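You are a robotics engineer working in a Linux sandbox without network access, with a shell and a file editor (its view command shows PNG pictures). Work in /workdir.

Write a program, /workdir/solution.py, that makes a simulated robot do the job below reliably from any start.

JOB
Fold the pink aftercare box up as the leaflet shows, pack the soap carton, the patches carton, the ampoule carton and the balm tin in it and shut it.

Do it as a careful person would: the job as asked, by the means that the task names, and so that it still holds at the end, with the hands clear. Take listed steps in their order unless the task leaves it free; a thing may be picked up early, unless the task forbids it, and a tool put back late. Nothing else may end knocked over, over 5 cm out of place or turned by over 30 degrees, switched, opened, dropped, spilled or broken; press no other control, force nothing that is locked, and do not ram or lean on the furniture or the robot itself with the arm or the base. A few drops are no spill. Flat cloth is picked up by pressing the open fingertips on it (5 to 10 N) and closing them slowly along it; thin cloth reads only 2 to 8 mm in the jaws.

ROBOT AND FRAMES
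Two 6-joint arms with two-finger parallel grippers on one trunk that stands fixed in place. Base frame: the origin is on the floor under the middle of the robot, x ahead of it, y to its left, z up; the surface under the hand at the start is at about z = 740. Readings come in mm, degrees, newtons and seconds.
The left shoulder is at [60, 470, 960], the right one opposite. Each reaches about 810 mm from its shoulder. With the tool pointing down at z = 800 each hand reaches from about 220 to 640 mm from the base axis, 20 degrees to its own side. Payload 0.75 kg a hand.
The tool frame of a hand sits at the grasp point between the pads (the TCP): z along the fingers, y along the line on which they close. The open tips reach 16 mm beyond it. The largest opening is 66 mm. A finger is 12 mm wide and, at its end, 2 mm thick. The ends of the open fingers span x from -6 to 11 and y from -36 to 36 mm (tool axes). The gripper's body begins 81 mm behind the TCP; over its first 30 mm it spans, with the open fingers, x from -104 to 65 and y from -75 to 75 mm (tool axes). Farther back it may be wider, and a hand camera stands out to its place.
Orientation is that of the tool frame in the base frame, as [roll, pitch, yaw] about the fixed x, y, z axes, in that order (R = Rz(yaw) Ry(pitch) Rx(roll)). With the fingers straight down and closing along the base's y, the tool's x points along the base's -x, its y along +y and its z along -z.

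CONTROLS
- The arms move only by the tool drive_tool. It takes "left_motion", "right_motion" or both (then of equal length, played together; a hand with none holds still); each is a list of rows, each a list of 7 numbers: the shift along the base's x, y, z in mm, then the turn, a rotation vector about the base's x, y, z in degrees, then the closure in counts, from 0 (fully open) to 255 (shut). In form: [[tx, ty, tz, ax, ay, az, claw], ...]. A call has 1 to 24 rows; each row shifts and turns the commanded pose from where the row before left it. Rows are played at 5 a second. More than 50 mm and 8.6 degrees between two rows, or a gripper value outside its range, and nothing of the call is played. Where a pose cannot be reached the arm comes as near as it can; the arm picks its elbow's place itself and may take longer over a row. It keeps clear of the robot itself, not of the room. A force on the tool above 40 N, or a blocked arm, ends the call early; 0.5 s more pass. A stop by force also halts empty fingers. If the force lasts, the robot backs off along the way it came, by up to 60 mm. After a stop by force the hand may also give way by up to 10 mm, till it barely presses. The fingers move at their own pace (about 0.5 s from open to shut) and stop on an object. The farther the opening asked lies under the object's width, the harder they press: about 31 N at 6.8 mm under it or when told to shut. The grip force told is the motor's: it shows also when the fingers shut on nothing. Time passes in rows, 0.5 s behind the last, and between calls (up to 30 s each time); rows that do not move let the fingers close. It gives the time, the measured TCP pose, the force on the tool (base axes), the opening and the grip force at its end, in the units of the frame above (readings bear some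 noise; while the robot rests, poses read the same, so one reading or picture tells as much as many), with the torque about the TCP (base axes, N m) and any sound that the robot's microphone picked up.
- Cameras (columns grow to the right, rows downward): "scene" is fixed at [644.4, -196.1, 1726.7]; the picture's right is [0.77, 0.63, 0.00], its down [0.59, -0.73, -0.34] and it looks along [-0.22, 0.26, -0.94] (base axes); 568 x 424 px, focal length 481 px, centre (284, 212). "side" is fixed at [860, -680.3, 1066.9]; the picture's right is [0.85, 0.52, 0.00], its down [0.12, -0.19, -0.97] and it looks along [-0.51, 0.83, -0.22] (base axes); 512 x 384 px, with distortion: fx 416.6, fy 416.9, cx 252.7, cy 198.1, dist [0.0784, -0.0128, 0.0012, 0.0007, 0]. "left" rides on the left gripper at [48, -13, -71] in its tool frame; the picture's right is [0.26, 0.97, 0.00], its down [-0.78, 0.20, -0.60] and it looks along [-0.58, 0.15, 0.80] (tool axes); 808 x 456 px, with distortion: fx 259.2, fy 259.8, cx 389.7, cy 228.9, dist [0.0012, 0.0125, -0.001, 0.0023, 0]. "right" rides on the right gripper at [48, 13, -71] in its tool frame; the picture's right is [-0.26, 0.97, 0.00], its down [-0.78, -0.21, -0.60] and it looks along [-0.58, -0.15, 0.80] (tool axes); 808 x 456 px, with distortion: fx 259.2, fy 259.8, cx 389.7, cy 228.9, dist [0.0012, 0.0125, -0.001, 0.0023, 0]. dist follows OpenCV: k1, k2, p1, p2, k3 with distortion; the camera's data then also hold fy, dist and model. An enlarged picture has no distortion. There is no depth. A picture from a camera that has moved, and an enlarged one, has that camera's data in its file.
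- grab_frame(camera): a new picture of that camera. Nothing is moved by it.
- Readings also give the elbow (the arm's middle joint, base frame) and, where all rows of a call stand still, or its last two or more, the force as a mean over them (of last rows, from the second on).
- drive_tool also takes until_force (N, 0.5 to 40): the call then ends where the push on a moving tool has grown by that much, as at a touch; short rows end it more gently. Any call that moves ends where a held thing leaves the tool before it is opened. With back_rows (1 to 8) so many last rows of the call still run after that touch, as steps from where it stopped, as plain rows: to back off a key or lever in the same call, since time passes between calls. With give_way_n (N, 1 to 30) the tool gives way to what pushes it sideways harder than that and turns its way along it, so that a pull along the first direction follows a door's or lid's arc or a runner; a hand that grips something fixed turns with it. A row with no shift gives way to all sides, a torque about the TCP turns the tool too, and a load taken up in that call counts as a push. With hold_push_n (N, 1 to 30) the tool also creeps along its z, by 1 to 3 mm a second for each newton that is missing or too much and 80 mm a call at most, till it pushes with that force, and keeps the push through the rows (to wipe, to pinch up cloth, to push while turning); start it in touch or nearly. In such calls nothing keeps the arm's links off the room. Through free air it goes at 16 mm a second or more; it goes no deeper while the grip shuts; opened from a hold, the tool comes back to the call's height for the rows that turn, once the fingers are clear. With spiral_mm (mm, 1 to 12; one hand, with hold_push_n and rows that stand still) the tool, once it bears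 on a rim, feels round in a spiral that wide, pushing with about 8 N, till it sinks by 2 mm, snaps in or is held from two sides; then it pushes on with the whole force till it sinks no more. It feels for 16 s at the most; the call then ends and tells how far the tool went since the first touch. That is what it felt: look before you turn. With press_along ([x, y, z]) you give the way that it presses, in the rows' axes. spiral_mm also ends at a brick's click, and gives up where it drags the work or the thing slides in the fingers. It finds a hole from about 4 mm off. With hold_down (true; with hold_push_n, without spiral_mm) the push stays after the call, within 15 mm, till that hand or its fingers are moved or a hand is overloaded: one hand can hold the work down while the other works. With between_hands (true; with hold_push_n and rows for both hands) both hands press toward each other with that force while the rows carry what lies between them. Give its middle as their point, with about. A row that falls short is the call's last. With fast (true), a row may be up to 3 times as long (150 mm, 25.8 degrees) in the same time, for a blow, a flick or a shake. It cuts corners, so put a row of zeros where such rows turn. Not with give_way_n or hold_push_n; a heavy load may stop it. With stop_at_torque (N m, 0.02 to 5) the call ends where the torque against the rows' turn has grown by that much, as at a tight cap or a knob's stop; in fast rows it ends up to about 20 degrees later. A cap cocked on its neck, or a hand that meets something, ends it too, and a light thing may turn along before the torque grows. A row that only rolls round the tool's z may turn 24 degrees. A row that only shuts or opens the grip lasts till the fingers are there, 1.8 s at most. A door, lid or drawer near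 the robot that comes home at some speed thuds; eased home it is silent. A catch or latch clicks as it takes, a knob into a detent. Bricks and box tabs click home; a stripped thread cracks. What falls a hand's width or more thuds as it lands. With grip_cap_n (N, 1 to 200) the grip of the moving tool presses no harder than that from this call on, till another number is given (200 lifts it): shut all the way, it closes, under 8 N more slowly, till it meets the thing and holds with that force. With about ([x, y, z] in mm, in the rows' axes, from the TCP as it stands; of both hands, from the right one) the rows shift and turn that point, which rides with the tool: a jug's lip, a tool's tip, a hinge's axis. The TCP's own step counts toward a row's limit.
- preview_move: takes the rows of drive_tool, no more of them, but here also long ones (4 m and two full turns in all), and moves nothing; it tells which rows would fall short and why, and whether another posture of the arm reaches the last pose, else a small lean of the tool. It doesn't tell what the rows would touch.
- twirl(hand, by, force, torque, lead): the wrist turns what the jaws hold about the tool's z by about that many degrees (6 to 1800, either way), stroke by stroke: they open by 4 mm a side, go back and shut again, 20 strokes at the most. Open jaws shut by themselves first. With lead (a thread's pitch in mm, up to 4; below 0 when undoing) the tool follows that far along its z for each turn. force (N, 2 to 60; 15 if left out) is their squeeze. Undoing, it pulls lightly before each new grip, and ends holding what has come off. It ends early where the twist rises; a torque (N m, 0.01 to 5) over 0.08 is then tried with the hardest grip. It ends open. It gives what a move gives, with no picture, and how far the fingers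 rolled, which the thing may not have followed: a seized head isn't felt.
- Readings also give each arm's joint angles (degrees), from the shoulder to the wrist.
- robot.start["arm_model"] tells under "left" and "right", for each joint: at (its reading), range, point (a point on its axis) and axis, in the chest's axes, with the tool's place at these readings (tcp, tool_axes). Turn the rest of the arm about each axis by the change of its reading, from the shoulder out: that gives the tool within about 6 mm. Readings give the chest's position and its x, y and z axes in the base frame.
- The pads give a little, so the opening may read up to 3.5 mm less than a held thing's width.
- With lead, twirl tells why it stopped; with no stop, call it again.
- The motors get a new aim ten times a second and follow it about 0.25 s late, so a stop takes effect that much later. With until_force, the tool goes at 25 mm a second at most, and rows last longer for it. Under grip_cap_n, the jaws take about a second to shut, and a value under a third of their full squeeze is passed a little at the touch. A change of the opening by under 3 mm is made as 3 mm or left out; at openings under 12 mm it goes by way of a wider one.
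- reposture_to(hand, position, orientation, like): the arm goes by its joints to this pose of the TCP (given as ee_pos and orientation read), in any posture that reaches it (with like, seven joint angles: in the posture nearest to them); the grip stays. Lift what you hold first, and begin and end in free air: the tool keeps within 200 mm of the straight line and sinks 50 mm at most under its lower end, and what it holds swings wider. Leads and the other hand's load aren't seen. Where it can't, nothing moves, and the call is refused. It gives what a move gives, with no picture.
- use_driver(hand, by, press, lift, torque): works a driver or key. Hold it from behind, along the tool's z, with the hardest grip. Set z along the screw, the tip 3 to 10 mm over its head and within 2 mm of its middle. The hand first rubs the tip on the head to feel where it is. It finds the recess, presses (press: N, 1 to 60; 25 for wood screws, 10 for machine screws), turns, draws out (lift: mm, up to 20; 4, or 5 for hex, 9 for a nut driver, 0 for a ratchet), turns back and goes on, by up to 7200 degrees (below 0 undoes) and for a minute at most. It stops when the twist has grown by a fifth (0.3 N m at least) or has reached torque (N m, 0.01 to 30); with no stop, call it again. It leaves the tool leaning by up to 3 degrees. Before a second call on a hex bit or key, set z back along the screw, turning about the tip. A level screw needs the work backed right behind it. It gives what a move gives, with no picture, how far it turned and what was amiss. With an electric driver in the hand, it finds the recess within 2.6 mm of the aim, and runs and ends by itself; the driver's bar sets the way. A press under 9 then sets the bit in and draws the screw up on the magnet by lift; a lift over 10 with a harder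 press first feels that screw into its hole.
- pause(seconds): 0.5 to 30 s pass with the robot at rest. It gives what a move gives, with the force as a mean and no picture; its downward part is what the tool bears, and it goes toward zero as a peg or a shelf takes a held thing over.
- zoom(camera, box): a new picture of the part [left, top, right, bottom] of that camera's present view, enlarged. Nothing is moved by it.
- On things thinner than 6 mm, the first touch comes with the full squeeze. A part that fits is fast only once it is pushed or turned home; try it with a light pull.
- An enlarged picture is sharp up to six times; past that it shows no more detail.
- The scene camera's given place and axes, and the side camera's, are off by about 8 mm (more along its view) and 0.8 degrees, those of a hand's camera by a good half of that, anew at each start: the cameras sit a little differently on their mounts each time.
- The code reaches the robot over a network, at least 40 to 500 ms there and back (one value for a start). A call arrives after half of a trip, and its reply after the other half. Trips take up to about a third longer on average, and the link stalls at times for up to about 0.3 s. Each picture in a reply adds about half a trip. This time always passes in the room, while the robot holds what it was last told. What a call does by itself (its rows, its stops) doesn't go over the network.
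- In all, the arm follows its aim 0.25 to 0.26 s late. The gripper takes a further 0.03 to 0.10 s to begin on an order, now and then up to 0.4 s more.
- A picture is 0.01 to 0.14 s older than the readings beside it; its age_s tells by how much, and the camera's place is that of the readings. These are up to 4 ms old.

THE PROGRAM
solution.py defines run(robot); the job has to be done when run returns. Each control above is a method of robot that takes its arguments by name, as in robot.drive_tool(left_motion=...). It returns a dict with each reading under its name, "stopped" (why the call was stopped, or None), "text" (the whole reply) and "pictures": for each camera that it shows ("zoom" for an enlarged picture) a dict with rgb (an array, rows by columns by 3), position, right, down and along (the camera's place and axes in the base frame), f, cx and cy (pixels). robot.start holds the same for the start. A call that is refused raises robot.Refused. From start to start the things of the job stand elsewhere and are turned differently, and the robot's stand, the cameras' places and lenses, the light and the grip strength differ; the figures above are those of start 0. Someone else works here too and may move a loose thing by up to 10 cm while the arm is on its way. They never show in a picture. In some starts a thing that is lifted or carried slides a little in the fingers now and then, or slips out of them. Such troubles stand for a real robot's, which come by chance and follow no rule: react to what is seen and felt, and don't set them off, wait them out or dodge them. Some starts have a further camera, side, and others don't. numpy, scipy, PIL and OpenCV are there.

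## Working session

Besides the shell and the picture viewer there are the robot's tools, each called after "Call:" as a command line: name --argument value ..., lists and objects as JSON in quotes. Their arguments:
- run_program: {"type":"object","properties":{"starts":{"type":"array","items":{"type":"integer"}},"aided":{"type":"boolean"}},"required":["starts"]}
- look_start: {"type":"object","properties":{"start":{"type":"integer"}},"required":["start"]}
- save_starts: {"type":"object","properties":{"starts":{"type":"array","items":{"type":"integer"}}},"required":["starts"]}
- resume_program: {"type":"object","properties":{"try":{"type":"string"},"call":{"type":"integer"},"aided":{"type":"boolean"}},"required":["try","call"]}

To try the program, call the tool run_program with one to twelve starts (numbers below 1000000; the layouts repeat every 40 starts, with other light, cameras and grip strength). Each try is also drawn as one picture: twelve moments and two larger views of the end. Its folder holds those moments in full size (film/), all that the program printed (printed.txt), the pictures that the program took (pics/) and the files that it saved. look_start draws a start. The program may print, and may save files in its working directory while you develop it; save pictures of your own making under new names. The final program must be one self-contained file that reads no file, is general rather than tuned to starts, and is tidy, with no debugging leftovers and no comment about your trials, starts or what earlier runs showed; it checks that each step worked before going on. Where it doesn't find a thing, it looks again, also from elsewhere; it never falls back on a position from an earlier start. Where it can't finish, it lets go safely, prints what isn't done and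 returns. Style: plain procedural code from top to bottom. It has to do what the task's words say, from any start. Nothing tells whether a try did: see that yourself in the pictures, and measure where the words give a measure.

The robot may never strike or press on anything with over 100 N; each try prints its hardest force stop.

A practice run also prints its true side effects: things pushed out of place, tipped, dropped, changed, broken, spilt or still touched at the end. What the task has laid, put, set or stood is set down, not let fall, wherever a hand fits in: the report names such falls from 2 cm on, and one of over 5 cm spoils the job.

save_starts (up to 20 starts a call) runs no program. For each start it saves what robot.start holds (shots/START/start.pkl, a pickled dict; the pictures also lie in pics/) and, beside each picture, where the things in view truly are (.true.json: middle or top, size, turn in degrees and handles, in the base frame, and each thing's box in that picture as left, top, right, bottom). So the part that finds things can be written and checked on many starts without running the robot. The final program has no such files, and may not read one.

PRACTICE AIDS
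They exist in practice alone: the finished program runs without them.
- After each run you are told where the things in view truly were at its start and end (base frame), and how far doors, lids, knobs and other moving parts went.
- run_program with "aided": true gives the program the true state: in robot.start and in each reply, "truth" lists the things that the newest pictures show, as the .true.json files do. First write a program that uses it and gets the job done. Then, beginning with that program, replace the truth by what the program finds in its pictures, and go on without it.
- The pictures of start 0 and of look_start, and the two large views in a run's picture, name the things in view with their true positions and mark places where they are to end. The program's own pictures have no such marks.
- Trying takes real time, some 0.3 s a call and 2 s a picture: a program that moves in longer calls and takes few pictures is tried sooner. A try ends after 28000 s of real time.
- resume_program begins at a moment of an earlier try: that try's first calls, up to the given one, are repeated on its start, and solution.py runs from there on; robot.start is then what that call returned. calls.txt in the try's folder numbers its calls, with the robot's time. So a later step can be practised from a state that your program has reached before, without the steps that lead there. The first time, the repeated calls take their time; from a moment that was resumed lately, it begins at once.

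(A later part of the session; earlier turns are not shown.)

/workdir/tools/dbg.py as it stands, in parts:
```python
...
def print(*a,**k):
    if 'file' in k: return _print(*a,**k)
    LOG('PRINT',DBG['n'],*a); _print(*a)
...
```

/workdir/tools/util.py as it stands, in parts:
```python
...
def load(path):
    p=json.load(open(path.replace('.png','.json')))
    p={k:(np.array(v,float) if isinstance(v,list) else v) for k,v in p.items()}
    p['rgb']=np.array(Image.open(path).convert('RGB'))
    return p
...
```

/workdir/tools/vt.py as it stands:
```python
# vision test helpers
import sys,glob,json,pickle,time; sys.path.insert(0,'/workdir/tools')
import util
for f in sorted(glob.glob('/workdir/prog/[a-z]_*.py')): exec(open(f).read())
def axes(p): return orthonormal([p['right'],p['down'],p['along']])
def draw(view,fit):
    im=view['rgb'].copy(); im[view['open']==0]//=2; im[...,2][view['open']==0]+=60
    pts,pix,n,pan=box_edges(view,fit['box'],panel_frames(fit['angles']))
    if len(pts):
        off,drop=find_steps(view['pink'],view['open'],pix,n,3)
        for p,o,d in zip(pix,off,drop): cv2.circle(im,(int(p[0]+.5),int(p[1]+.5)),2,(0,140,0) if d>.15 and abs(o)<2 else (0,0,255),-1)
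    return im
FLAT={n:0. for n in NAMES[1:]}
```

```bash
cd /workdir && cat prog/g_back.py prog/h_pack.py prog/z_run.py; cat exp/front.py; cat tools/build.py
```

```text
# ---------------------------------------------------------------- the back wall and the lid

def hold_front():
    """The right hand takes the box by its doubled front wall."""
    approach('right', lambda: wall_pose(130, width=OPEN))
    go(right=wall_pose(80, width=30))
    go(60, right=wall_pose(22, width=30))
    go(30, cap=25, right=[wall_pose(22, squeeze=SHUT)] * 3)
    if not 4 < reading('right', 'gripper_width') < 13:
        raise Trouble('the front wall is not in the hand')


def carry(x, y, yaw, down=12):
    """Slides the held box to this place, and holds it down there."""
    go(30, right=wall_pose(22, squeeze=SHUT))
    state['box'] = flat_frame(x, y, yaw)
    go(40, right=[wall_pose(22, squeeze=SHUT), wall_pose(22, down, squeeze=SHUT)])


def let_front_go():
    go(30, right=wall_pose(22, squeeze=SHUT))
    go(60, right=[wall_pose(22, width=30)] * 4 + [wall_pose(85, width=30)])
    resync('right')


def shift_box(x, y, yaw, leeway):
    """Moves the box, once its front wall stands, unless it lies about here already."""
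    if box_shift(flat_frame(x, y, yaw)) > leeway:
        park('left')
        hold_front()
        carry(x, y, yaw, 0)
        let_front_go()
        park('right')


def fold_back_ears():
    park('left')
    hold_front()
    carry(364, 106, -18)
    fold_ear('left back ear')
    fold_ear('right back ear')
    let_front_go()
    park('right')


def fold_wings():
    for name in ('right wing', 'left wing'):
        fold_flat(name, 88, lambda: shift_box(364, 106, -18, 25), 5)


def fold_flap():
    """The flap is creased only part of the way: its spring against the front wall keeps the lid shut."""
    fold_flat('flap', 55, lambda: shift_box(364, 106, -18, 25))


def lid_point(wall, total, r, out=0):
    """The point r along the lid and that far off its middle plane, on the outside."""
    return np.array([0, 66.5, 1.2]) + 51 * slope(wall) + r * slope(total) + out * slope(total - 90)


def lid_angles():
    return state['angles']['back wall'], state['angles']['back wall'] + state['angles']['lid']


def look_at_lid(span):
    approach('left', lambda: pose((-40, 170, 250), lean(15, -5), (-1, 0, 0), OPEN), {'back wall': span, 'lid': span, 'flap': 15})


def lift_lid():
    """The left hand lifts the lid by its flap, so far that it stays off the table."""
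    def at(total, width, out=0, squeeze=0):
        way = 0.87 * total + state['angles']['flap']
        tip = lid_point(0.58 * total, total, 123.2) + (24 + out) * slope(way)
        return pose(tip, -slope(way - 0.1 * total), (-1, 0, 0), width, squeeze=squeeze)

    start = lid_angles()[1]
    travel('left', at(start, 30, 70))
    go(60, left=at(start, 30))
    go(30, cap=15, left=[at(start, 3, squeeze=SHUT)] * 2)
    go(60, left=[at(total, 3, squeeze=SHUT) for total in np.linspace(start, 66, 8)])
    wait(4)
    go(60, left=[at(total, 3, squeeze=SHUT) for total in np.linspace(66, 35, 4)])
    go(60, left=[at(35, 30)] * 4 + [at(35, 30, 60)])
    resync('left')
    state['angles'].update({'back wall': 18.0, 'lid': 14.0})


def push_lid_up():
    """The shut fingers of the left hand get under the lid, and push it up till the back wall stands."""
    wall, start = lid_angles()

    def at(total, push=0, off=(0, 0, 0)):
        tilt = np.clip(113 - total, 22, 48)
        out = 1.2 + max(0, 38 * np.tan(np.radians(108 - tilt - total))) * (total < 100)
        across = slope(-tilt)
        tip = lid_point(np.interp(total, (start, 108), (wall, 64)), total, np.interp(total, (100, 150), (85, 92)), out)
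        tip += 5 * across * np.sign(across @ slope(total - 90))
        return pose(tip + off, lean(0, -tilt), (0, -1, 0), push=push * slope(total + 90))

    behind = 45 * slope(max(start, 35) - 15) + (0, 15, 0)
    rise('left', 220)
    travel('left', at(start, off=behind + 110 * UP))
    go(left=[at(start, off=behind - 5 * UP), at(start, off=8 * slope(start - 90))])
    go(50, left=[at(total, 1.5) for total in np.linspace(start, 108, 8)])
    wait(5)
    go(60, left=[at(total) for total in (95, 80, 65, 55)] + [at(55, off=(0, 55, 20)), at(55, off=(0, 55, 120))])
    resync('left')
    state['angles'].update({'back wall': 35.0, 'lid': 16.0})


def raise_back():
    """Creases the back wall and the lid, which then stand half open."""
    park('left')
    hold_front()
    carry(364, 106, -18)
    for _ in range(5):
        look_at_lid(20)
        wall, total = lid_angles()
        if wall > 27 and total > 42:
            park('left')
            carry(*PACKING_PLACE, 0)
            return let_front_go()
        lift_lid() if total < 24 else push_lid_up()
    raise Trouble('the back wall does not come up')


# ---------------------------------------------------------------- packing

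PACKING_PLACE = (318, 30, -46)


# ---------------------------------------------------------------- the job

STEPS = [('find the blank', calibrate),
         ('fold the left side up', fold_left_side),
         ('fold the right side up', fold_right_side),
         ('fold the front ears in', fold_front_ears),
         ('roll the front wall in', fold_front),
         ('fold the back ears in', fold_back_ears),
         ('crease the wings', fold_wings),
         ('crease the flap', fold_flap),
         ('fold the back wall up', raise_back)]


def let_go():
    """Eases off and opens both hands, and lifts them clear of the box."""
    for hand in HANDS:
        take_stock(hand)
        here = arms[hand]['aim']
        here = here._replace(width=min(OPEN, here.width + 25))
        go(40, **{hand: [here] * 5 + [here._replace(p=here.p - 55 * here.R[:, 2])]})
        rise(hand, 130)


def attempt(name, step):
    """Does one step; after trouble it lets go, finds the box anew and tries again."""
    for tries in range(3):
        try:
            if tries and state['calibrated']:
                park('right')
                find_box('left')
            step()
            return True
        except (Trouble, state['robot'].Refused) as trouble:
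            print(f'Could not {name}: {trouble}')
            try:
                let_go()
            except (Trouble, state['robot'].Refused):
                pass
    return False


def run(robot):
    start_up(robot)
    for number, (name, step) in enumerate(STEPS):
        if not attempt(name, step):
            print('Not done:', '; '.join(name for name, _ in STEPS[number:]))
            return

_go=go
def go(*a,**k):
    _go(*a,**k)
    f=sys._getframe(1)
    if f.f_code.co_name=='insist' and f.f_locals['_']==0 or f.f_code.co_name=='roll_front' and 'cap' in k: peek(f.f_back.f_code.co_name[:4],(0,-60,30),130)
_rf=raise_front
def raise_front():
    DBG['step']=4; _rf()
def attempt(name,step):
    try: step(); return True
    except Trouble as e: LOG('TROUBLE',DBG['n'],e); peek('trouble',(0,-60,30),130)
def front_a():
    loosen_inner_wall(); arrange(*FRONT_PLACE, 12); pin((-45, 50), lean(10, -22))
def front_b():
    look_at_front({}); raise_front(); look_at_front({'front wall': 20, 'inner wall': 25})
def front_d():
    press_tabs_home(); look_at_front({'front wall': 45}); wait(10)
STEPS[4:]=[('a',front_a),('b',front_b),('c',roll_front),('d',front_d)]
# usage: build.py [final] [last=N] [from=runs/X/st_K.pkl] [nowatch] [extra.py ...] -> solution.py
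import sys,glob,zlib,base64,pickle
src=''.join(open(f).read() for f in sorted(glob.glob('/workdir/prog/[a-z]_*.py'))); A=sys.argv[1:]
if 'final' not in A:
    src+='\n'+open('/workdir/tools/dbg.py').read()
    for a in A:
        if a.startswith('last='): src+='LAST=%s\n'%a[5:]
        elif a=='nowatch': src+='WATCH=False\n'
        elif a.startswith('from='): b=open(a[5:],'rb').read(); src+='BLOB=%r\n'%base64.b64encode(zlib.compress(b)); print('resume at call',pickle.loads(b)[1])
        else: src+=open(a).read()
open('/workdir/solution.py','w').write(src)
```

```bash
cd /workdir && cat tools/dbg.py; cat tools/dry.py; cat tools/show.py; cat tools/evalv.py; cat tools/ed.py; ls runs | tail -20
```

```text
# ---- dev harness
import pickle,sys,base64,zlib
DBG=dict(n=0,truth=[],looks=[]); FIRST,LAST,BLOB=0,99,None; WATCH=True
SHORT={n:''.join(w[0] for w in n.split()) for n in NAMES[1:]}; SHORT.update(lid='lid',flap='fl')
def LOG(*a): print(*a,file=open('log.txt','a'))
def r1(v,k=1): return np.round(np.asarray(v,float),k).tolist()
def truth_of(T):
    out={}
    for t in T or []:
        n=t['name'].replace('pink aftercare box ','').replace('lid wing','wing').replace('lid flap','flap')
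        if 'now' in t and n in SHORT: out[n]=t['now']
        elif t['name']=='pink aftercare box': out['box']=t
        elif t['name'].endswith(('carton','tin','board')): out[t['name'].split()[0]]=t
    return out
class Spy:
    def __init__(s,r): s.r=r; s.start=r.start; s.Refused=r.Refused
    def __getattr__(s,k):
        def f(**kw):
            DBG['n']+=1
            try: z=getattr(s.r,k)(**kw)
            except s.Refused as e: LOG('  REFUSED',DBG['n'],str(e)[:150]); raise
            if z.get('pictures'):
                DBG['truth']=truth_of(z.get('truth')); DBG['pic']=DBG['n']
                if 'heard' in z.get('text',''): LOG('  HEARD in picture',DBG['n'])
            else:
                o=[l[:130] for l in z.get('text','').split('\n') if l and not l.startswith(('clock','left_','right_','chest','truth','left joints','right joints')) and 'left the tool' not in l]
                o=[l for l in o if not l.startswith('stops so far')]
                if o: LOG('  TEXT',DBG['n'],o[:2])
                if 'box' in state and 'aim' in arms.get('right',{}):
                    state['readings']=z; f=sys._getframe(1)
                    while f.f_code.co_name in('go','play','wait','set_command','resync','insist'): f=f.f_back
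                    hs=[h for h in HANDS if h+'_motion' in kw] or HANDS
                    _print(DBG['n'],f.f_code.co_name,'STOP'*bool(z['stopped']),*[f"{h[0]} {r1(tip_now(h))} off {r1((chain(arms[h]['model'],true_joints(h))[0]-arms[h]['aim'].p)@state['box'][0])} F {r1(reading(h,'wrist_force')@state['box'][0],0)} w {reading(h,'gripper_width')}/{arms[h]['aim'].width:.0f} g {reading(h,'grip_force')}" for h in hs],file=open('trace.txt','a'))
            return z
        return f
def peek(tag='',zoom=None,size=150):
    """truth from the fixed cameras, and maybe a close side picture"""
    if not WATCH or DBG.get('dry'): return
    T={}
    for cam in ('side',) if 'side' in DBG['cams'] else ('scene',):
        sd=DBG['cams'][cam]; d=in_base(state['box'],np.array(zoom or (0,40,30),float))-sd['position']; D=d@sd['along']; u=sd['f']*(d@sd['right'])/D+sd['cx']; v=sd['f']*(d@sd['down'])/D+sd['cy']; w=(size if zoom else 260)*sd['f']/D
        state['robot'].zoom(camera=cam,box=[max(0,int(u-w)),max(0,int(v-w*.75)),min(sd['size'][1],int(u+w)),min(sd['size'][0],int(v+w*.75))]); T.update(DBG['truth'])
    b=T.get('box'); LOG('   ~',tag,DBG['n'],' '.join(f'{SHORT[k]}{v:.0f}' for k,v in T.items() if k in SHORT and abs(v)>2),b and r1(b['centre'][:2]+[b['yaw'],b['tilt']],0))
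_see_box,_look,_hand_view=see_box,look,hand_view
def see_box(view,doubt,*a):
    fit=DBG['fit']=_see_box(view,doubt,*a); DBG['searches']+=1; return fit
def look(hand,doubt=None,still=False):
    rec=dict(hand=hand,doubt=doubt or {},box=state['box'],angles=dict(state['angles']),estimate=state['estimate'].copy(),mount=arms[hand]['mount'],model=arms[hand]['model'],calibrated=state['calibrated'],covariance=state['covariance'].copy(),still=still)
    DBG['searches']=0; ok=_look(hand,doubt,still); fit=DBG['fit']; T=DBG['truth']; b=T.get('box')
    rec.update(n=DBG['pic'],truth=T,ok=ok,readings={k:v for k,v in state['readings'].items() if k.startswith(hand)}); DBG['looks'].append(rec); pickle.dump(DBG['looks'],open('looks.pkl','wb'))
    f=sys._getframe(1)
    while f.f_code.co_name in('approach','<genexpr>','<lambda>','wrapped','look_at_panel','look_at_front','look_at_lid'): f=f.f_back
    A=fit['angles']; show=[k for k in A if k in (doubt or {}) or abs(A[k]-T.get(k,A[k]))>5]
    if rec['calibrated'] or not ok: LOG(' look',DBG['pic'],f.f_code.co_name,hand[0],'' if ok else 'FAILED','wide'*(DBG['searches']>1),f"{fit['found']}/{fit['share']:.2f}/{fit['sure']:.1f}",r1([*state['box'][1][:2],yaw_of(state['box'][0])],0),
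        'err',b and r1([*(state['box'][1][:2]-b['centre'][:2]),yaw_of(state['box'][0])-b['yaw']],0),'nudge',r1(abs(state['estimate'][NUDGES[hand]]).max()),' '.join(f"{SHORT[k]}={A[k]:.0f}({T.get(k,np.nan):.0f})" for k in show))
    return ok
def logged(name,after=None):
    g=globals()[name]
    def wrapped(*a,**k):
        r=g(*a,**k); LOG('  ',name,DBG['n'],*[r1(x) if isinstance(x,float) else x for x in a if isinstance(x,(str,int,float))],'->',r1(r) if isinstance(r,float) else r if isinstance(r,(bool,int)) else '',after(*a) if after else ''); return r
    globals()[name]=wrapped
for n_ in ('catch_edge','bend_panel','slide_blank','raise_front','roll_front','press_tabs_home','lift_lid','push_lid_up'): logged(n_)
_wait=wait
def wait(s):
    _wait(s)
    if s>=2: peek(sys._getframe(1).f_code.co_name)
_print=print
def print(*a,**k):
    if 'file' in k: return _print(*a,**k)
    LOG('PRINT',DBG['n'],*a); _print(*a)
def mark(k):
    pickle.dump((k,DBG['n'],DBG['cams'],{a:b for a,b in state.items() if a not in('robot','readings')},{h:{a:(tuple(b) if a=='aim' else b) for a,b in arms[h].items()} for h in HANDS},{a:b for a,b in state['readings'].items() if a!='pictures'}),open(f'st_{k}.pkl','wb'))
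def run(robot):
    robot=Spy(robot); first=FIRST
    if BLOB:
        first,DBG['n'],DBG['cams'],s,a,r=pickle.loads(zlib.decompress(base64.b64decode(BLOB))); state.update(s,robot=robot,readings=r); arms.update(a)
        for h in HANDS: arms[h]['aim']=Pose(*arms[h]['aim'])
    else:
        DBG['cams']={c:{**{k:v for k,v in p.items() if k!='rgb'},'size':p['rgb'].shape} for c,p in robot.start['pictures'].items()}; start_up(robot)
    for k,(name,step) in list(enumerate(STEPS))[first:LAST+1]:
        LOG('STEP',k,name,'call',DBG['n'],'t',round(state['readings']['clock'])); mark(k)
        if not attempt(name,step): LOG('GAVE UP'); return
        if k==0: LOG('  offsets',r1(state['estimate'][:12]))
    LOG('END call',DBG['n'],'t',round(state['readings']['clock'])); mark(k+1); peek('end')
# dry run of the program: reach, wrist pitch, clearances. usage: dry.py [x y yaw] [noise]
import sys,glob,os,pickle,numpy as np
from scipy.spatial.distance import cdist
os.chdir('/tmp')
for f_ in sorted(glob.glob('/workdir/prog/[a-z]_*.py')): exec(open(f_).read())
exec(open('/workdir/tools/body.py').read())
A_=[float(a) for a in sys.argv[1:]]; START=A_[:3] or (338,89,-21); NOISE=A_[3] if len(A_)>3 else 0; rng=np.random.default_rng(int(A_[4]) if len(A_)>4 else 0)
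cur={}; worst={}; LIM=dict(pitch=12,elbow=20,table=12,plat=15,lim=8,hands=22,body=8,fly=10); where=['']
def box_points():
    fr=panel_frames(state['angles']); return np.vstack([placed(fr,EDGE_PANEL,EDGE_PLACE),placed(fr,FACE_PANEL,FACE_PLACE)])@state['box'][0].T+state['box'][1]
def check(h,q,w,flying):
    p,R,J,P=chain(arms[h]['model'],q); b=BODY[h]@R.T+p; f=finger_points(w)@R.T+p; arm=np.linspace(P[2],P[4],12); a=np.vstack([b,f]); cur[h]=(a,arm); rg=arms[h]['model']['range']
    m={'pitch':abs(np.degrees(q[4])),'elbow':np.degrees(q[2]),'table':b[:,2].min()-740,'plat':np.hypot(np.maximum(a[:,0]-190,0),np.maximum(a[:,2]-833,0)).min(),'lim':np.degrees(np.minimum(q-rg[:,0],rg[:,1]-q).min())}; jl=np.minimum(q-rg[:,0],rg[:,1]-q).argmin()
    if 'box' in state:
        B=box_points()[::2]; m['body']=cdist(b[::2],B).min()
        if flying: m['fly']=cdist(f,B).min()
    o=cur.get('left' if h=='right' else 'right')
    if o: m['hands']=min(cdist(a[::2],o[0][::2]).min(),cdist(a,o[1]).min()-30,cdist(arm,o[0]).min()-30,cdist(arm,o[1]).min()-60)
    for k,v in m.items():
        if v<LIM[k]: key=(where[0],h[0],k+str(jl)*(k=='lim')); worst[key]=min(worst.get(key,1e9),round(v))
_cf=commands_for
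def commands_for(hand,path,speed,rows=None):
    names=[]; f=sys._getframe(1)
    while f and f.f_code.co_name!='<module>': names.append(f.f_code.co_name); f=f.f_back
    where[0]='<'.join([n for n in names if n[0]!='<' and n not in('go','attempt')][:3]); q=arms[hand]['q']; w=arms[hand]['aim'].width
    out=_cf(hand,path,speed,rows); M=arms[hand]['model']
    for p,R,c in out[::-1][::2][::-1]:
        q=solve_joints(M,p,R,q)[0]; check(hand,q,max(66*(1-c/255),path[-1].width if path[-1].squeeze else 0),'travel' in names)
    return out
SAG*=0; YIELD*=0; FRICTION*=0; CALLS=[0]
class Fake:
    start=pickle.load(open('/workdir/shots/5/start.pkl','rb')); Refused=KeyError
    def drive_tool(s,**k): CALLS[0]+=1; return {**s.start,'stopped':None,'text':''}
    reposture_to=pause=drive_tool
def read_joints(hand): return arms[hand]['q'] if 'q' in arms[hand] else posture(hand,Pose(*arms[hand]['sent'],0,0,0))[0]
_reading=reading
def reading(hand,name): return arms[hand]['aim'].width if name=='gripper_width' else 10 if name=='grip_force' else _reading(hand,name)
PIC=dict(rgb=np.full((456,808,3),200,np.uint8),f=259.2,fy=259.8,cx=389.7,cy=228.9,dist=[0,0,0,0,0]); Fake.grab_frame=lambda s,camera:{'pictures':{camera:PIC}}
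def fit_mount(hand,view): return True
def find_steps(image,valid,pixels,normals,reach): return np.zeros(len(pixels)),np.full(len(pixels),.5)
def true_joints(hand): return arms[hand]['q']
LOOKS=os.environ.get('LOOKS')
def look(hand,doubt=None,still=False):
    CALLS[0]+=2
    if 'seen' not in state: state.update(seen=1,box=flat_frame(*START))
    if LOOKS and state['calibrated']:
        v=hand_view(hand); o=cur.get('left' if hand=='right' else 'right')
        if o:
            px,ins=to_pixels(v,(o[0]-v['t'])@v['R']); m=np.zeros(v['open'].shape,np.uint8)
            for p,d in zip(px[ins],np.linalg.norm(o[0]-v['t'],axis=1)[ins]): cv2.circle(m,(int(p[0]),int(p[1])),int(259*9/d)+1,1,-1)
            hide(v,m)
        A=state['angles']; fit=fit_box(v,state['box'],A,{n:2.0 if abs(A[n])>3 else 0.7 for n in A}|dict.fromkeys(doubt or {},6.0),(3.,1.)); f=sys._getframe(1)
        while f.f_code.co_name in('approach','<genexpr>','<lambda>','look'): f=f.f_back
        sp=np.sqrt(np.diag(fit['covariance'])) if fit['found'] else np.zeros(6)
        print('   look',f.f_code.co_name,hand[0],fit['found'],sp.round(1).tolist(),' '.join(f"{n}:{fit['spread'][n]:.1f}" for n in doubt or {}))
    return True
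if os.path.exists('/workdir/tools/dry_extra.py'): exec(open('/workdir/tools/dry_extra.py').read())
start_up(Fake())
for name,step in STEPS:
    try: step()
    except Trouble as e: print('TROUBLE',name,where[0],e); break
    if worst: print(name,CALLS[0],' | '.join(f'{k[0]} {k[1]} {k[2]}={v}' for k,v in worst.items()))
    worst.clear()
print('calls',CALLS[0])
# show.py run_dir n1 n2 ... : replays looks offline with the present vision code -> /tmp/a.png
exec(open('/workdir/tools/vt.py').read())
SHORT={n:''.join(w[0] for w in n.split()) for n in NAMES[1:]}; SHORT.update(lid='lid',flap='fl')
def picfile(d,n):
    calls=[int(l.split()[0]) for l in open(d+'/calls.txt') if l.split()[-1] in('grab_frame','zoom')]
    files=sorted((f for f in glob.glob(d+'/pics/*.png') if '/000_' not in f),key=lambda f:int(f.split('/')[-1].split('_')[0]))
    return files[calls.index(n)-len(calls)]
def replay(d,rec):
    h=rec['hand']; pic=util.load(picfile(d,rec['n'])); got={}
    class Rb:
        def grab_frame(s,camera): return {'pictures':{camera:pic}}
        def pause(s,seconds): return {**rec['readings'],'text':''}
    state.update(clicks=0,robot=Rb(),readings=rec['readings'],box=rec['box'],angles=dict(rec['angles']),estimate=rec['estimate'].copy(),covariance=rec['covariance'].copy(),calibrated=rec['calibrated'])
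    arms[h]=dict(model=rec['model'],mount=rec['mount']); g=globals(); sb=g['see_box']
    def spy(view,*a): got['view']=view; got.setdefault('fits',[]).append(sb(view,*a)); return got['fits'][-1]
    g['see_box']=spy
    try: ok=look(h,rec['doubt'],rec['still'])
    finally: g['see_box']=sb
    fit=got['fits'][-1 if ok else 0]; T=rec['truth']; b=T.get('box'); A=fit['angles']
    err=np.array([*(state['box'][1][:2]-b['centre'][:2]),yaw_of(state['box'][0])-b['yaw']]) if b and ok else np.zeros(3)
    line=f"{d[-11:]} {rec['n']} {h[0]} {'ok' if ok else 'FAIL'} {len(got['fits'])} {fit['found']}/{fit['share']:.2f}/{fit['sure']:.1f} err {err.round(1).tolist()} "+' '.join(f"{SHORT[k]}={A[k]:.0f}({T.get(k,np.nan):.0f})~{fit['spread'][k]:.1f}" for k in A if k in rec['doubt'] or abs(A[k]-T.get(k,A[k]))>5)
    return ok,got['view'],fit,err,line
if __name__=='__main__' and len(sys.argv)>1:
    ims=[]
    for a in sys.argv[1:]:
        if '_' in a: d='/workdir/runs/'+a; L={r['n']:r for r in pickle.load(open(d+'/looks.pkl','rb'))}; continue
        ok,v,fit,err,line=replay(d,L[int(a)]); print(line); ims.append(draw(v,fit))
    util.sheet(ims,'/tmp/a.png',2 if len(ims)<5 else 3,1.0 if len(ims)<5 else 0.66)
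# evalv.py run_dir ... : replays all looks with doubt; priors of undoubted creases are set to the truth
import sys; ARGS=sys.argv[1:]; sys.argv=sys.argv[:1]
exec(open('/workdir/tools/show.py').read())
from multiprocessing import Pool
def job(a):
    d,rec=a; t=time.time()
    ok,v,fit,err,line=replay(d,rec); T=rec['truth']
    e=max([abs(fit['angles'][k]-T[k]) for k in rec['doubt'] if k in T] or [0])
    return ok,e,np.abs(err[:2]).max(),line,time.time()-t
jobs=[]
for a in ARGS:
    for d in sorted(glob.glob('/workdir/runs/'+a+'*')):
        last={}
        for r in pickle.load(open(d+'/looks.pkl','rb')):
            last.update({k:v for k,v in r['truth'].items() if k in SHORT})
            if r['calibrated'] and r['doubt']:
                if d.endswith('056_start5') and r['n']>505: r['angles']['flap']=72.; r['truth'].setdefault('flap',72.)
                if d.endswith('056_start5') and 520<r['n']<575: r['truth'].setdefault('lid',0.); r['angles'].update({'lid':0.,'back wall':0.})
                if d.endswith('056_start5') and 575<r['n']<645: r['angles'].update({'lid':14.,'back wall':18.})
                if d.endswith('056_start5') and 645<r['n']: r['angles'].update({'lid':16.,'back wall':35.})
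                if d.endswith('056_start5') and r['n'] in(489,502): r['angles']['flap']=20.;  r['doubt']={'flap':60}
                jobs.append((d,r))
with Pool(2) as p: out=p.map(job,jobs)
for ok,e,pe,line,t in out:
    if not ok or e>4.5 or pe>5.5: print(line[6:])
print(len(out),'fail',sum(not o[0] for o in out),'rms angle',np.sqrt(np.mean([o[1]**2 for o in out if o[0]])).round(1),'time',np.mean([o[4] for o in out]).round(1))
def sub(f,a,b,n=1):
    f='/workdir/'+f; s=open(f).read(); assert s.count(a)>=1,(f,a); open(f,'w').write(s.replace(a,b) if n==0 else s.replace(a,b,n))
def between(f,a,b,new):
    f='/workdir/'+f; s=open(f).read(); i=s.index(a); j=s.index(b,i) if b else len(s); open(f,'w').write(s[:i]+new+s[j:])
053_start5
054_start1
054_start2
054_start3
054_start5
054_start6
055_start0
055_start3
055_start5
055_start6
056_start0
056_start3
056_start5
056_start6
057_start0
057_start11
057_start17
057_start22
057_start3
057_start6
```

```bash
cd /workdir && sed -n 225,345p src/mot0.py
```

```text
    wf=lambda T,r=36: front_geo(90,T,r)[0]+68
    go(30,**{h:[P(86,210,6,4,wf(210)+6)]}); L('held'); mark('held')
    for T in (225,240,255):
        go(30,dict(grip_cap_n=10),**{h:[P(90,T,2,2,wf(T)+4,down=10)]}); L(T)
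    snap('',('side',),C,110); mark('deep'); W[h]['claw']=255
    for cap in (10,20,30):
        go(20,dict(grip_cap_n=cap),**{h:[P(90,270,2,0,9,down=8)]*8}); L('pinch')
    snap('',('side',h),C,110); wait(4); W[h]['claw']=0
    go(30,**{h:[P(90,270,2,0,40,(15,0)),P(90,270,8,0,40,(15,70))]}); resync(h); LOG('rel',truth(),W['tb'][:2]); snap('',('side',h),C,130)

def odd(r):
    o=[l[:110] for l in r.get('text','').split('\n') if l and not l.startswith(('clock','left_','right_','chest','right joints','left joints','truth'))]
    if o and not W.get('dry'): LOG('  TEXT',W['n'],o[:2])
def hold_front(down=12,x0=8):
    h='right'; x=(-1,0,0); W[h]['f']=0
    P=lambda z,d=0,w=30: pose([x0,-63,z],lean(0,2),x,w,0,(0,0,-d))
    go(**{h:[P(80)]}); go(60,**{h:[P(22)]}); W[h]['claw']=255
    go(30,dict(grip_cap_n=25),**{h:[P(22,0,9)]*7}); go(30,**{h:[P(22,down,9)]}); G(h); W[h]['hold']=(P(22,0,9),P(22),P(85))
def let_front():
    a,b,c=W['right']['hold']; go(30,right=a); W['right']['claw']=0; go(60,right=[b]*5+[c]); resync('right')
def carry(x,y,yaw,down=12,x0=8):
    P=lambda z,d=0,w=30: pose([x0,-63,z],lean(0,2),(-1,0,0),w,0,(0,0,-d))
    go(30,right=P(22,0,9)); set_box(x,y,yaw); go(40,right=[P(22,0,9),P(22,down,9)]); W['right']['hold']=(P(22,0,9),P(22),P(85)); truth(); LOG('carried',W['tb'],np.degrees(logr(W['Rb'])[2]))
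def posture(h,p,R):
    M=W[h]['M']; best=None
    for q3 in (0,-1.2,1.2):
        for q5 in (-2,0,2):
            q,e=ik(M,p,R,[0.7,0.5,1.6,q3,1.0,q5]); c=e*100+abs(q[3])+abs(q[5])*.3+(q[4]<0)*5
            if best is None or c<best[0]: best=(c,q)
    return best[1]
def travel(h,target):
    a=W[h]; q0=a['q']; q1=posture(h,*target[:2]); n=int(np.abs(q1-q0).max()/0.1)+2
    go(200,**{h:[(*fk(a['M'],q0+(q1-q0)*k/n),target[2],np.zeros(6)) for k in range(1,n+1)]})
def dirv(a): return np.array([0,np.cos(np.radians(a)),np.sin(np.radians(a))])
def lid_geo(b,T,r,out=0): return np.array([0,66.5,1.2])+51*dirv(b)+r*dirv(T)+out*dirv(T-90)
def back_up(lf,h='left',top=62):
    W[h]['f']=0
    def P(T,w,out=0):
        F=T*0.87+lf; return pose(lid_geo(0.58*T,T,123.2)+(24+out)*dirv(F),-dirv(F-T*0.1),(-1,0,0),w)
    travel(h,P(0,30,70)); go(60,**{h:P(0,30)}); W[h]['claw']=255; go(30,dict(grip_cap_n=15),**{h:[P(0,3)]*4}); G(h)
    go(60,**{h:[P(T,3) for T in np.linspace(0,top,8)]}); wait(4); LOG('up',truth(),W['tb'][:2])
    go(60,**{h:[P(T,3) for T in np.linspace(top,35,4)]}); W[h]['claw']=0; go(60,**{h:[P(35,30)]*5+[P(35,30,60)]}); resync(h); tr=truth(); LOG('rel',tr,W['tb'][:2]); return tr
def lid_pose(b,T,F=0,d=(0,0,0)):
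    ln=np.clip(113-T,22,48); z=lean(0,-ln); r=np.interp(T,(100,150),(85,92)); nrm=np.array([0,np.cos(np.radians(ln)),-np.sin(np.radians(ln))])
    return pose(lid_geo(b,T,r,1.2+max(0,(123-r)*np.tan(np.radians(108-ln-T)))*(T<100))+5*nrm*np.sign(nrm@dirv(T-90))+d,z,(0,-1,0),0,0,F*dirv(T+90))
def lid_push(b0,T0,Ts,B,h='left'):
    P=lid_pose; W[h]['f']=0; back=45*dirv(max(T0,35)-15)
    go(**{h:[(W[h]['at'][0]+[0,0,50],*W[h]['at'][1:])]}); travel(h,P(b0,T0,d=back+(0,15,110))); go(**{h:[P(b0,T0,d=back+(0,15,-5)),P(b0,T0,d=8*dirv(T0-90))]})
    for part in Ts:
        go(50,**{h:[P(B(T),T,1.5) for T in part]}); wait(1); tr=truth2(); LOG(part[-1],tr,W['tb'][:2],tip_now(h).round(1),W['r'][h+'_wrist_force'])
        if part[-1] in (108,140,160,180): snap('',('side',),(0,0,60),170)
        if abs(tr.get('bw',0)+tr.get('lid',0)-part[-1])>25 and not W.get('dry'): raise Abort('lost lid')
def back_push(b0,T0,h='left'):
    B=lambda T: np.interp(T,(T0,108),(b0,64)); lid_push(b0,T0,((T0,50,60,70),(80,90,100,108)),B); wait(4)
    go(60,**{h:[lid_pose(B(T),T) for T in (95,80,65,55)]+[lid_pose(B(55),55,d=(0,55,20)),lid_pose(B(55),55,d=(0,55,120))]}); tr=truth2(); LOG('rel',tr); return tr
def corner(T,b=90,F=0,d=(0,0,0)):
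    x=(-1,0,0); f=-int(np.sign(tool([0,0,-1],x)[1,1])); W['left']['f']=f; ln=np.interp(T,(50,100,143,160,180),(40,46,51,41,28)); r=np.interp(T,(95,135),(85,48))
    p=lid_geo(b,T,r,2.5+max(0,(123-r)*np.tan(np.radians(115-ln-T)))*(T<100)); w=min(66,(68.5-lid_geo(90,max(T,137),48,2.5)[1])/np.cos(np.radians(ln)))
    return pose(p+d,lean(0,-ln),x,w,f,F*dirv(T+90))
def tuck(T,ph,out=0,r=30,F=0):
    z=lean(0,30); p=lid_geo(90,T,123.2)+r*dirv(T+ph)+(1.2+out)*dirv(T+ph-90); n=dirv(T+ph+90); e=dirv(30); k=np.clip((n@e)/0.3,-1,1)
    return pose(p-5*e*k,z,(0,-1,0),24,0,F*n)
def shut(b0,T0,ph,h='left',ln=35):
    x=(1,0,0); f=int(np.sign(tool([0,0,-1],x)[1,1])); W['right']['f']=0
    S=lambda y,z: pose([0,y,z],lean(0,30),(0,-1,0),24); P=corner; C=(0,0,70)
    travel('right',S(-95,100)); go(right=[S(-90,34)]); go(30,right=S(-73,34))
    B=lambda T: np.interp(T,(T0,110,130),(b0,78,90)); back=np.array([0,32,0])
    travel(h,P(T0,b0,d=back+(0,0,100))); go(**{h:[P(T0,b0,d=back+(0,0,5)),P(T0,b0,d=8*dirv(T0-90))]})
    for part in ((T0,60,70,80,90,100),(110,120,130,137,143)):
        go(50,**{h:[P(T,B(T),1.5) for T in part if T>=T0]}); wait(1); snap(part[-1],('side',),C,150)
    mark('corner'); go(right=[S(-115,50),tuck(143,ph,30,70),tuck(143,ph,20)]); snap('over',('side',),C,150)
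    go(40,right=[tuck(143,ph)]+[tuck(143,p,F=(p-50)/12) for p in np.linspace(ph,100,5)]); snap('bent',('side',),C,150)
    go(40,left=[P(T,F=3.5) for T in (150,156,161)],right=[tuck(T,p,F=5) for T,p in((148,104),(153,108),(158,109))]); snap('158',('side',),C,150)
    go(40,left=[P(T,F=4.5) for T in (165,169)],right=[tuck(T,p,r=r,F=5) for T,p,r in((162,106,28),(166,102,22))]); snap('166',('side',),C,150)
    go(60,right=[tuck(166,102,15,22),tuck(166,102,50,0)]); snap('off',('side',),C,150); mark('in')
    go(30,left=[P(T,F=5) for T in (172,176,180)]+[P(182,F=12)]); wait(4); snap('down',('side',),C,150); mark('down')
    go(30,**{h:[P(180),P(180,d=(0,5,30))]}); go(**{h:P(180,d=(0,5,130))}); LOG('rel',truth2()); wait(10); snap('',('side',),C,150)
def reflap(b,T,lf,to,h='left'):
    P=lambda F,w,out=0: pose(lid_geo(b,T,123.2)+(24+out)*dirv(F),-dirv(F),(-1,0,0),w)
    travel(h,P(T+lf,30,70)); go(60,**{h:P(T+lf,30)}); W[h]['claw']=255; go(30,dict(grip_cap_n=15),**{h:[P(T+lf,3)]*4}); G(h)
    go(60,**{h:[P(T+a,3) for a in np.linspace(lf,to,6)]}); LOG('bent',truth2()); wait(5); LOG('bent',truth2())
    go(60,**{h:[P(T+a,3) for a in np.linspace(to,to+20,3)]}); W[h]['claw']=0; go(60,**{h:[P(T+to+20,30)]*5+[P(T+to+20,30,60)]}); resync(h); LOG('rel',truth2())
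def truth2():
    if W.get('dry'): return {}
    a=truth(); z=W['robot'].zoom(camera='scene',box=[130,60,440,330]); W['n']+=1
    for t in z['truth']:
        if t['name'].endswith('back wall'): W['bw']=round(t['now'])
        if t['name'].endswith('box lid'): a['lid']=round(t['now'])
        if t['name'].endswith(('carton','tin')): W.setdefault('items',{})[t['name'].split()[0]]=t['centre']+[t['yaw']]
    if not any(t['name'].endswith('back wall') for t in z['truth']) and 'bw' not in a:
        l=[t for t in z['truth'] if t['name'].endswith('box lid')]
        if l: T=np.degrees(np.arcsin(np.clip((l[0]['centre'][2]-741.2)/np.abs(51+61.6*np.exp(1j*np.radians(a['lid']))),-1,1))); c=W['Rb'].T@(l[0]['centre']-W['tb']); W['bw']=round(np.degrees(np.arctan2(c[2]-1.2,c[1]-66.5)-np.angle(51+61.6*np.exp(1j*np.radians(a['lid'])))))
    a.setdefault('bw',W.get('bw',0)); return a
def base_pose(tip,z,x,w=0,F=(0,0,0)):
    Rb,tb=W['Rb'],W['tb']; set_box(0,0,0); p=pose(tip,z,x,w,0,F); W['Rb'],W['tb']=Rb,tb; return p
def rake(name,wd,H,pull,N=3):
    x,y,z,yaw=W['items'][name]; R=axis_rot([0,0,1],np.radians(yaw)); p0=np.array([x,y,8+H])+R@[0,wd/2+11,0]; u=p0-[60,-470,p0[2]]; d=np.linalg.norm(u); u/=d
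    def P(s,up=0,F=0):
        b=np.arcsin(max(0.3,(d-s*0.5-582)/221)); return base_pose(p0-R[:,1]*s+[0,0,up-11/np.tan(b+0.31)],u*np.sin(b)-[0,0,np.cos(b)],-R[:,1],30,(0,0,-F))
    travel('right',P(0,70)); go(right=P(0,14)); go(20,right=[P(0),P(0,0,N)]); LOG('press',W['r']['right_wrist_force'],true_pose('right')[0]); snap('',('right',))
    go(50,right=[P(s,0,N) for s in np.linspace(0,pull,6)[1:]]); LOG(W['r']['right_wrist_force'],true_pose('right')[0])
    go(40,right=[P(pull),P(pull-6,15)]); go(right=P(pull-6,80)); truth2(); LOG(W['items'][name])
def shift_tin(d):
    x,y,z,yaw=W['items']['balm']; R=axis_rot([0,0,1],np.radians(yaw)); h='right'
    P=lambda up,w,s=(0,0),F=0: base_pose(np.array([x,y,8+8+up])+R@[*s,0],R@lean(0,6),-R[:,1],w,(0,0,-F))
    travel(h,P(70,60)); go(80,right=P(0,60)); W[h]['claw']=255; go(60,dict(grip_cap_n=10),right=[P(0,46)]*6); G(h)
    go(60,right=[P(8,46),P(8,46,d)]); go(20,right=P(0,46,d,2)); W[h]['claw']=0; go(40,right=[P(0,56,d)]*5+[P(70,56,d)]); resync(h); truth2(); LOG(W['items']['balm'])
def pack(name,wd,at,turn=0,op=4,tilt=0):
    x,y,z,yaw=W['items'][name]; h='right'; yb=np.degrees(logr(W['Rb'])[2]); yaw=yb if name=='balm' else yaw; R=axis_rot([0,0,1],np.radians(yaw-turn))
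    P=lambda up,w: base_pose([x,y,8+8+up],axis_rot([0,0,1],np.radians(yaw))@lean(0,tilt),-R[:,0],w)
    travel(h,P(70,wd+14)); go(80,right=P(0,wd+14)); W[h]['claw']=255; go(60,dict(grip_cap_n=10),right=[P(0,wd)]*6); G(h)
    xx=axis_rot([0,0,1],np.radians(-turn))@[-1,0,0]; Q=lambda up,w,F=0: pose([*at,2.5+8+up],lean(0,tilt),xx,w,0,(0,0,-F))
    go(right=[P(62,wd),Q(66,wd)]); go(60,right=Q(8,wd)); go(20,right=Q(0,wd,2)); W[h]['claw']=0; go(40,right=[Q(0,wd+op)]*5); G(h); go(60,right=Q(80,wd+op)); resync(h)
    truth2(); it=W['items'][name]; LOG(name,(W['Rb'].T@(it[:3]-W['tb'])).round(),it[3],W['tb'])
```

```bash
cd /workdir && grep -n "def fold_left_side" -B22 -A6 /tmp/prog_056/e_flat.py | grep -n "rest\|fold_flat" ; python3 - <<'E'
import json
T=json.load(open('shots/5/pics/000_scene.true.json'))
T=T if isinstance(T,list) else T.get('things',T)
for t in T:
    if 'now' in t: continue
    print(json.dumps(t)[:420])
E
ls runs/049_start5/pics | head -40; cat tools/util.py | head -40; cat tools/vt.py
```

```text
3:184-def fold_flat(name, rest, place, inset=7):
6:187-    goal = rest / 0.6 + 3
11:192-        if angle > rest - 6:
24:205-    fold_flat('left side', 81, lambda: arrange(372, 165, -32, 16))
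28:209-    fold_flat('right side', 81, lambda: arrange(365, 158, -32, 22))
{"name": "pink aftercare box", "centre": [338.0, 89.0, 741.0], "size": [173.0, 133.0, 3.0], "yaw": -21.0, "tilt": 0, "foot_top_z": [740.0, 743.0], "box": [222, 199, 311, 272]}
{"name": "soap carton", "centre": [477.0, -87.0, 758.0], "size": [62.0, 42.0, 20.0], "yaw": -48.0, "tilt": 0, "foot_top_z": [748.0, 768.0], "box": [298, 292, 329, 327]}
{"name": "pink aftercare box inside", "top": [339.0, 91.0, 743.0], "size": [146.0, 96.0], "yaw": -21.0}
{"name": "patches carton", "centre": [626.0, -88.0, 757.0], "size": [66.0, 46.0, 18.0], "yaw": -48.0, "tilt": 0, "foot_top_z": [748.0, 766.0], "box": [363, 301, 398, 338]}
{"name": "ampoule carton", "centre": [559.0, -13.0, 757.0], "size": [70.0, 30.0, 19.0], "yaw": -48.0, "tilt": 0, "foot_top_z": [748.0, 767.0], "box": [339, 268, 368, 301]}
{"name": "balm tin", "centre": [544.0, -161.0, 757.0], "size": [46.0, 46.0, 18.0], "yaw": -48.0, "tilt": 0, "foot_top_z": [748.0, 766.0], "box": [329, 335, 351, 358]}
681_zoom.json
681_zoom.png
682_zoom.json
682_zoom.png
683_zoom.json
683_zoom.png
693_zoom.json
693_zoom.png
694_zoom.json
694_zoom.png
701_zoom.json
701_zoom.png
702_zoom.json
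702_zoom.png
706_right.json
706_right.png
710_zoom.json
710_zoom.png
711_zoom.json
711_zoom.png
720_zoom.json
720_zoom.png
721_zoom.json
721_zoom.png
726_right.json
726_right.png
730_zoom.json
730_zoom.png
731_zoom.json
731_zoom.png
740_zoom.json
740_zoom.png
741_zoom.json
741_zoom.png
750_zoom.json
750_zoom.png
751_zoom.json
751_zoom.png
752_right.json
752_right.png
import json, numpy as np, cv2
from PIL import Image
def load(path):
    p=json.load(open(path.replace('.png','.json')))
    p={k:(np.array(v,float) if isinstance(v,list) else v) for k,v in p.items()}
    p['rgb']=np.array(Image.open(path).convert('RGB'))
    return p
def project(p,P):
    P=np.asarray(P,float); d=P-p['position']
    z=d@p['along']; x=d@p['right']/z; y=d@p['down']/z
    if 'dist' in p:
        k1,k2,p1,p2,k3=p['dist']; r2=x*x+y*y; g=1+k1*r2+k2*r2*r2+k3*r2**3
        x,y=x*g+2*p1*x*y+p2*(r2+2*x*x), y*g+p1*(r2+2*y*y)+2*p2*x*y
    return np.stack([p['f']*x+p['cx'],p.get('fy',p['f'])*y+p['cy']],-1)
def rectify(p,c,yaw,xr,yr,s,z=742):
    a=np.radians(yaw); X,Y=np.meshgrid(np.arange(xr[0],xr[1],1/s),np.arange(yr[1],yr[0],-1/s))
    P=np.stack([c[0]+np.cos(a)*X-np.sin(a)*Y,c[1]+np.sin(a)*X+np.cos(a)*Y,0*X+z],-1)
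    uv=project(p,P).astype(np.float32)
    im=cv2.remap(p['rgb'],uv[...,0],uv[...,1],cv2.INTER_CUBIC)
    h,w=p['rgb'].shape[:2]
    return im,(uv[...,0]>2)&(uv[...,0]<w-3)&(uv[...,1]>2)&(uv[...,1]<h-3)
def sheet(files,out,cols=3,scale=1.0):
    ims=[Image.open(f).convert('RGB') if isinstance(f,str) else Image.fromarray(f) for f in files]
    w=max(i.width for i in ims);h=max(i.height for i in ims)
    im=Image.new('RGB',(w*cols,h*((len(ims)+cols-1)//cols)))
    for i,f in enumerate(ims): im.paste(f,((i%cols)*w,(i//cols)*h))
    if scale!=1: im=im.resize((int(im.width*scale),int(im.height*scale)),Image.LANCZOS)
    im.save(out)
# vision test helpers
import sys,glob,json,pickle,time; sys.path.insert(0,'/workdir/tools')
import util
for f in sorted(glob.glob('/workdir/prog/[a-z]_*.py')): exec(open(f).read())
def axes(p): return orthonormal([p['right'],p['down'],p['along']])
def draw(view,fit):
    im=view['rgb'].copy(); im[view['open']==0]//=2; im[...,2][view['open']==0]+=60
    pts,pix,n,pan=box_edges(view,fit['box'],panel_frames(fit['angles']))
    if len(pts):
        off,drop=find_steps(view['pink'],view['open'],pix,n,3)
        for p,o,d in zip(pix,off,drop): cv2.circle(im,(int(p[0]+.5),int(p[1]+.5)),2,(0,140,0) if d>.15 and abs(o)<2 else (0,0,255),-1)
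    return im
FLAT={n:0. for n in NAMES[1:]}
```

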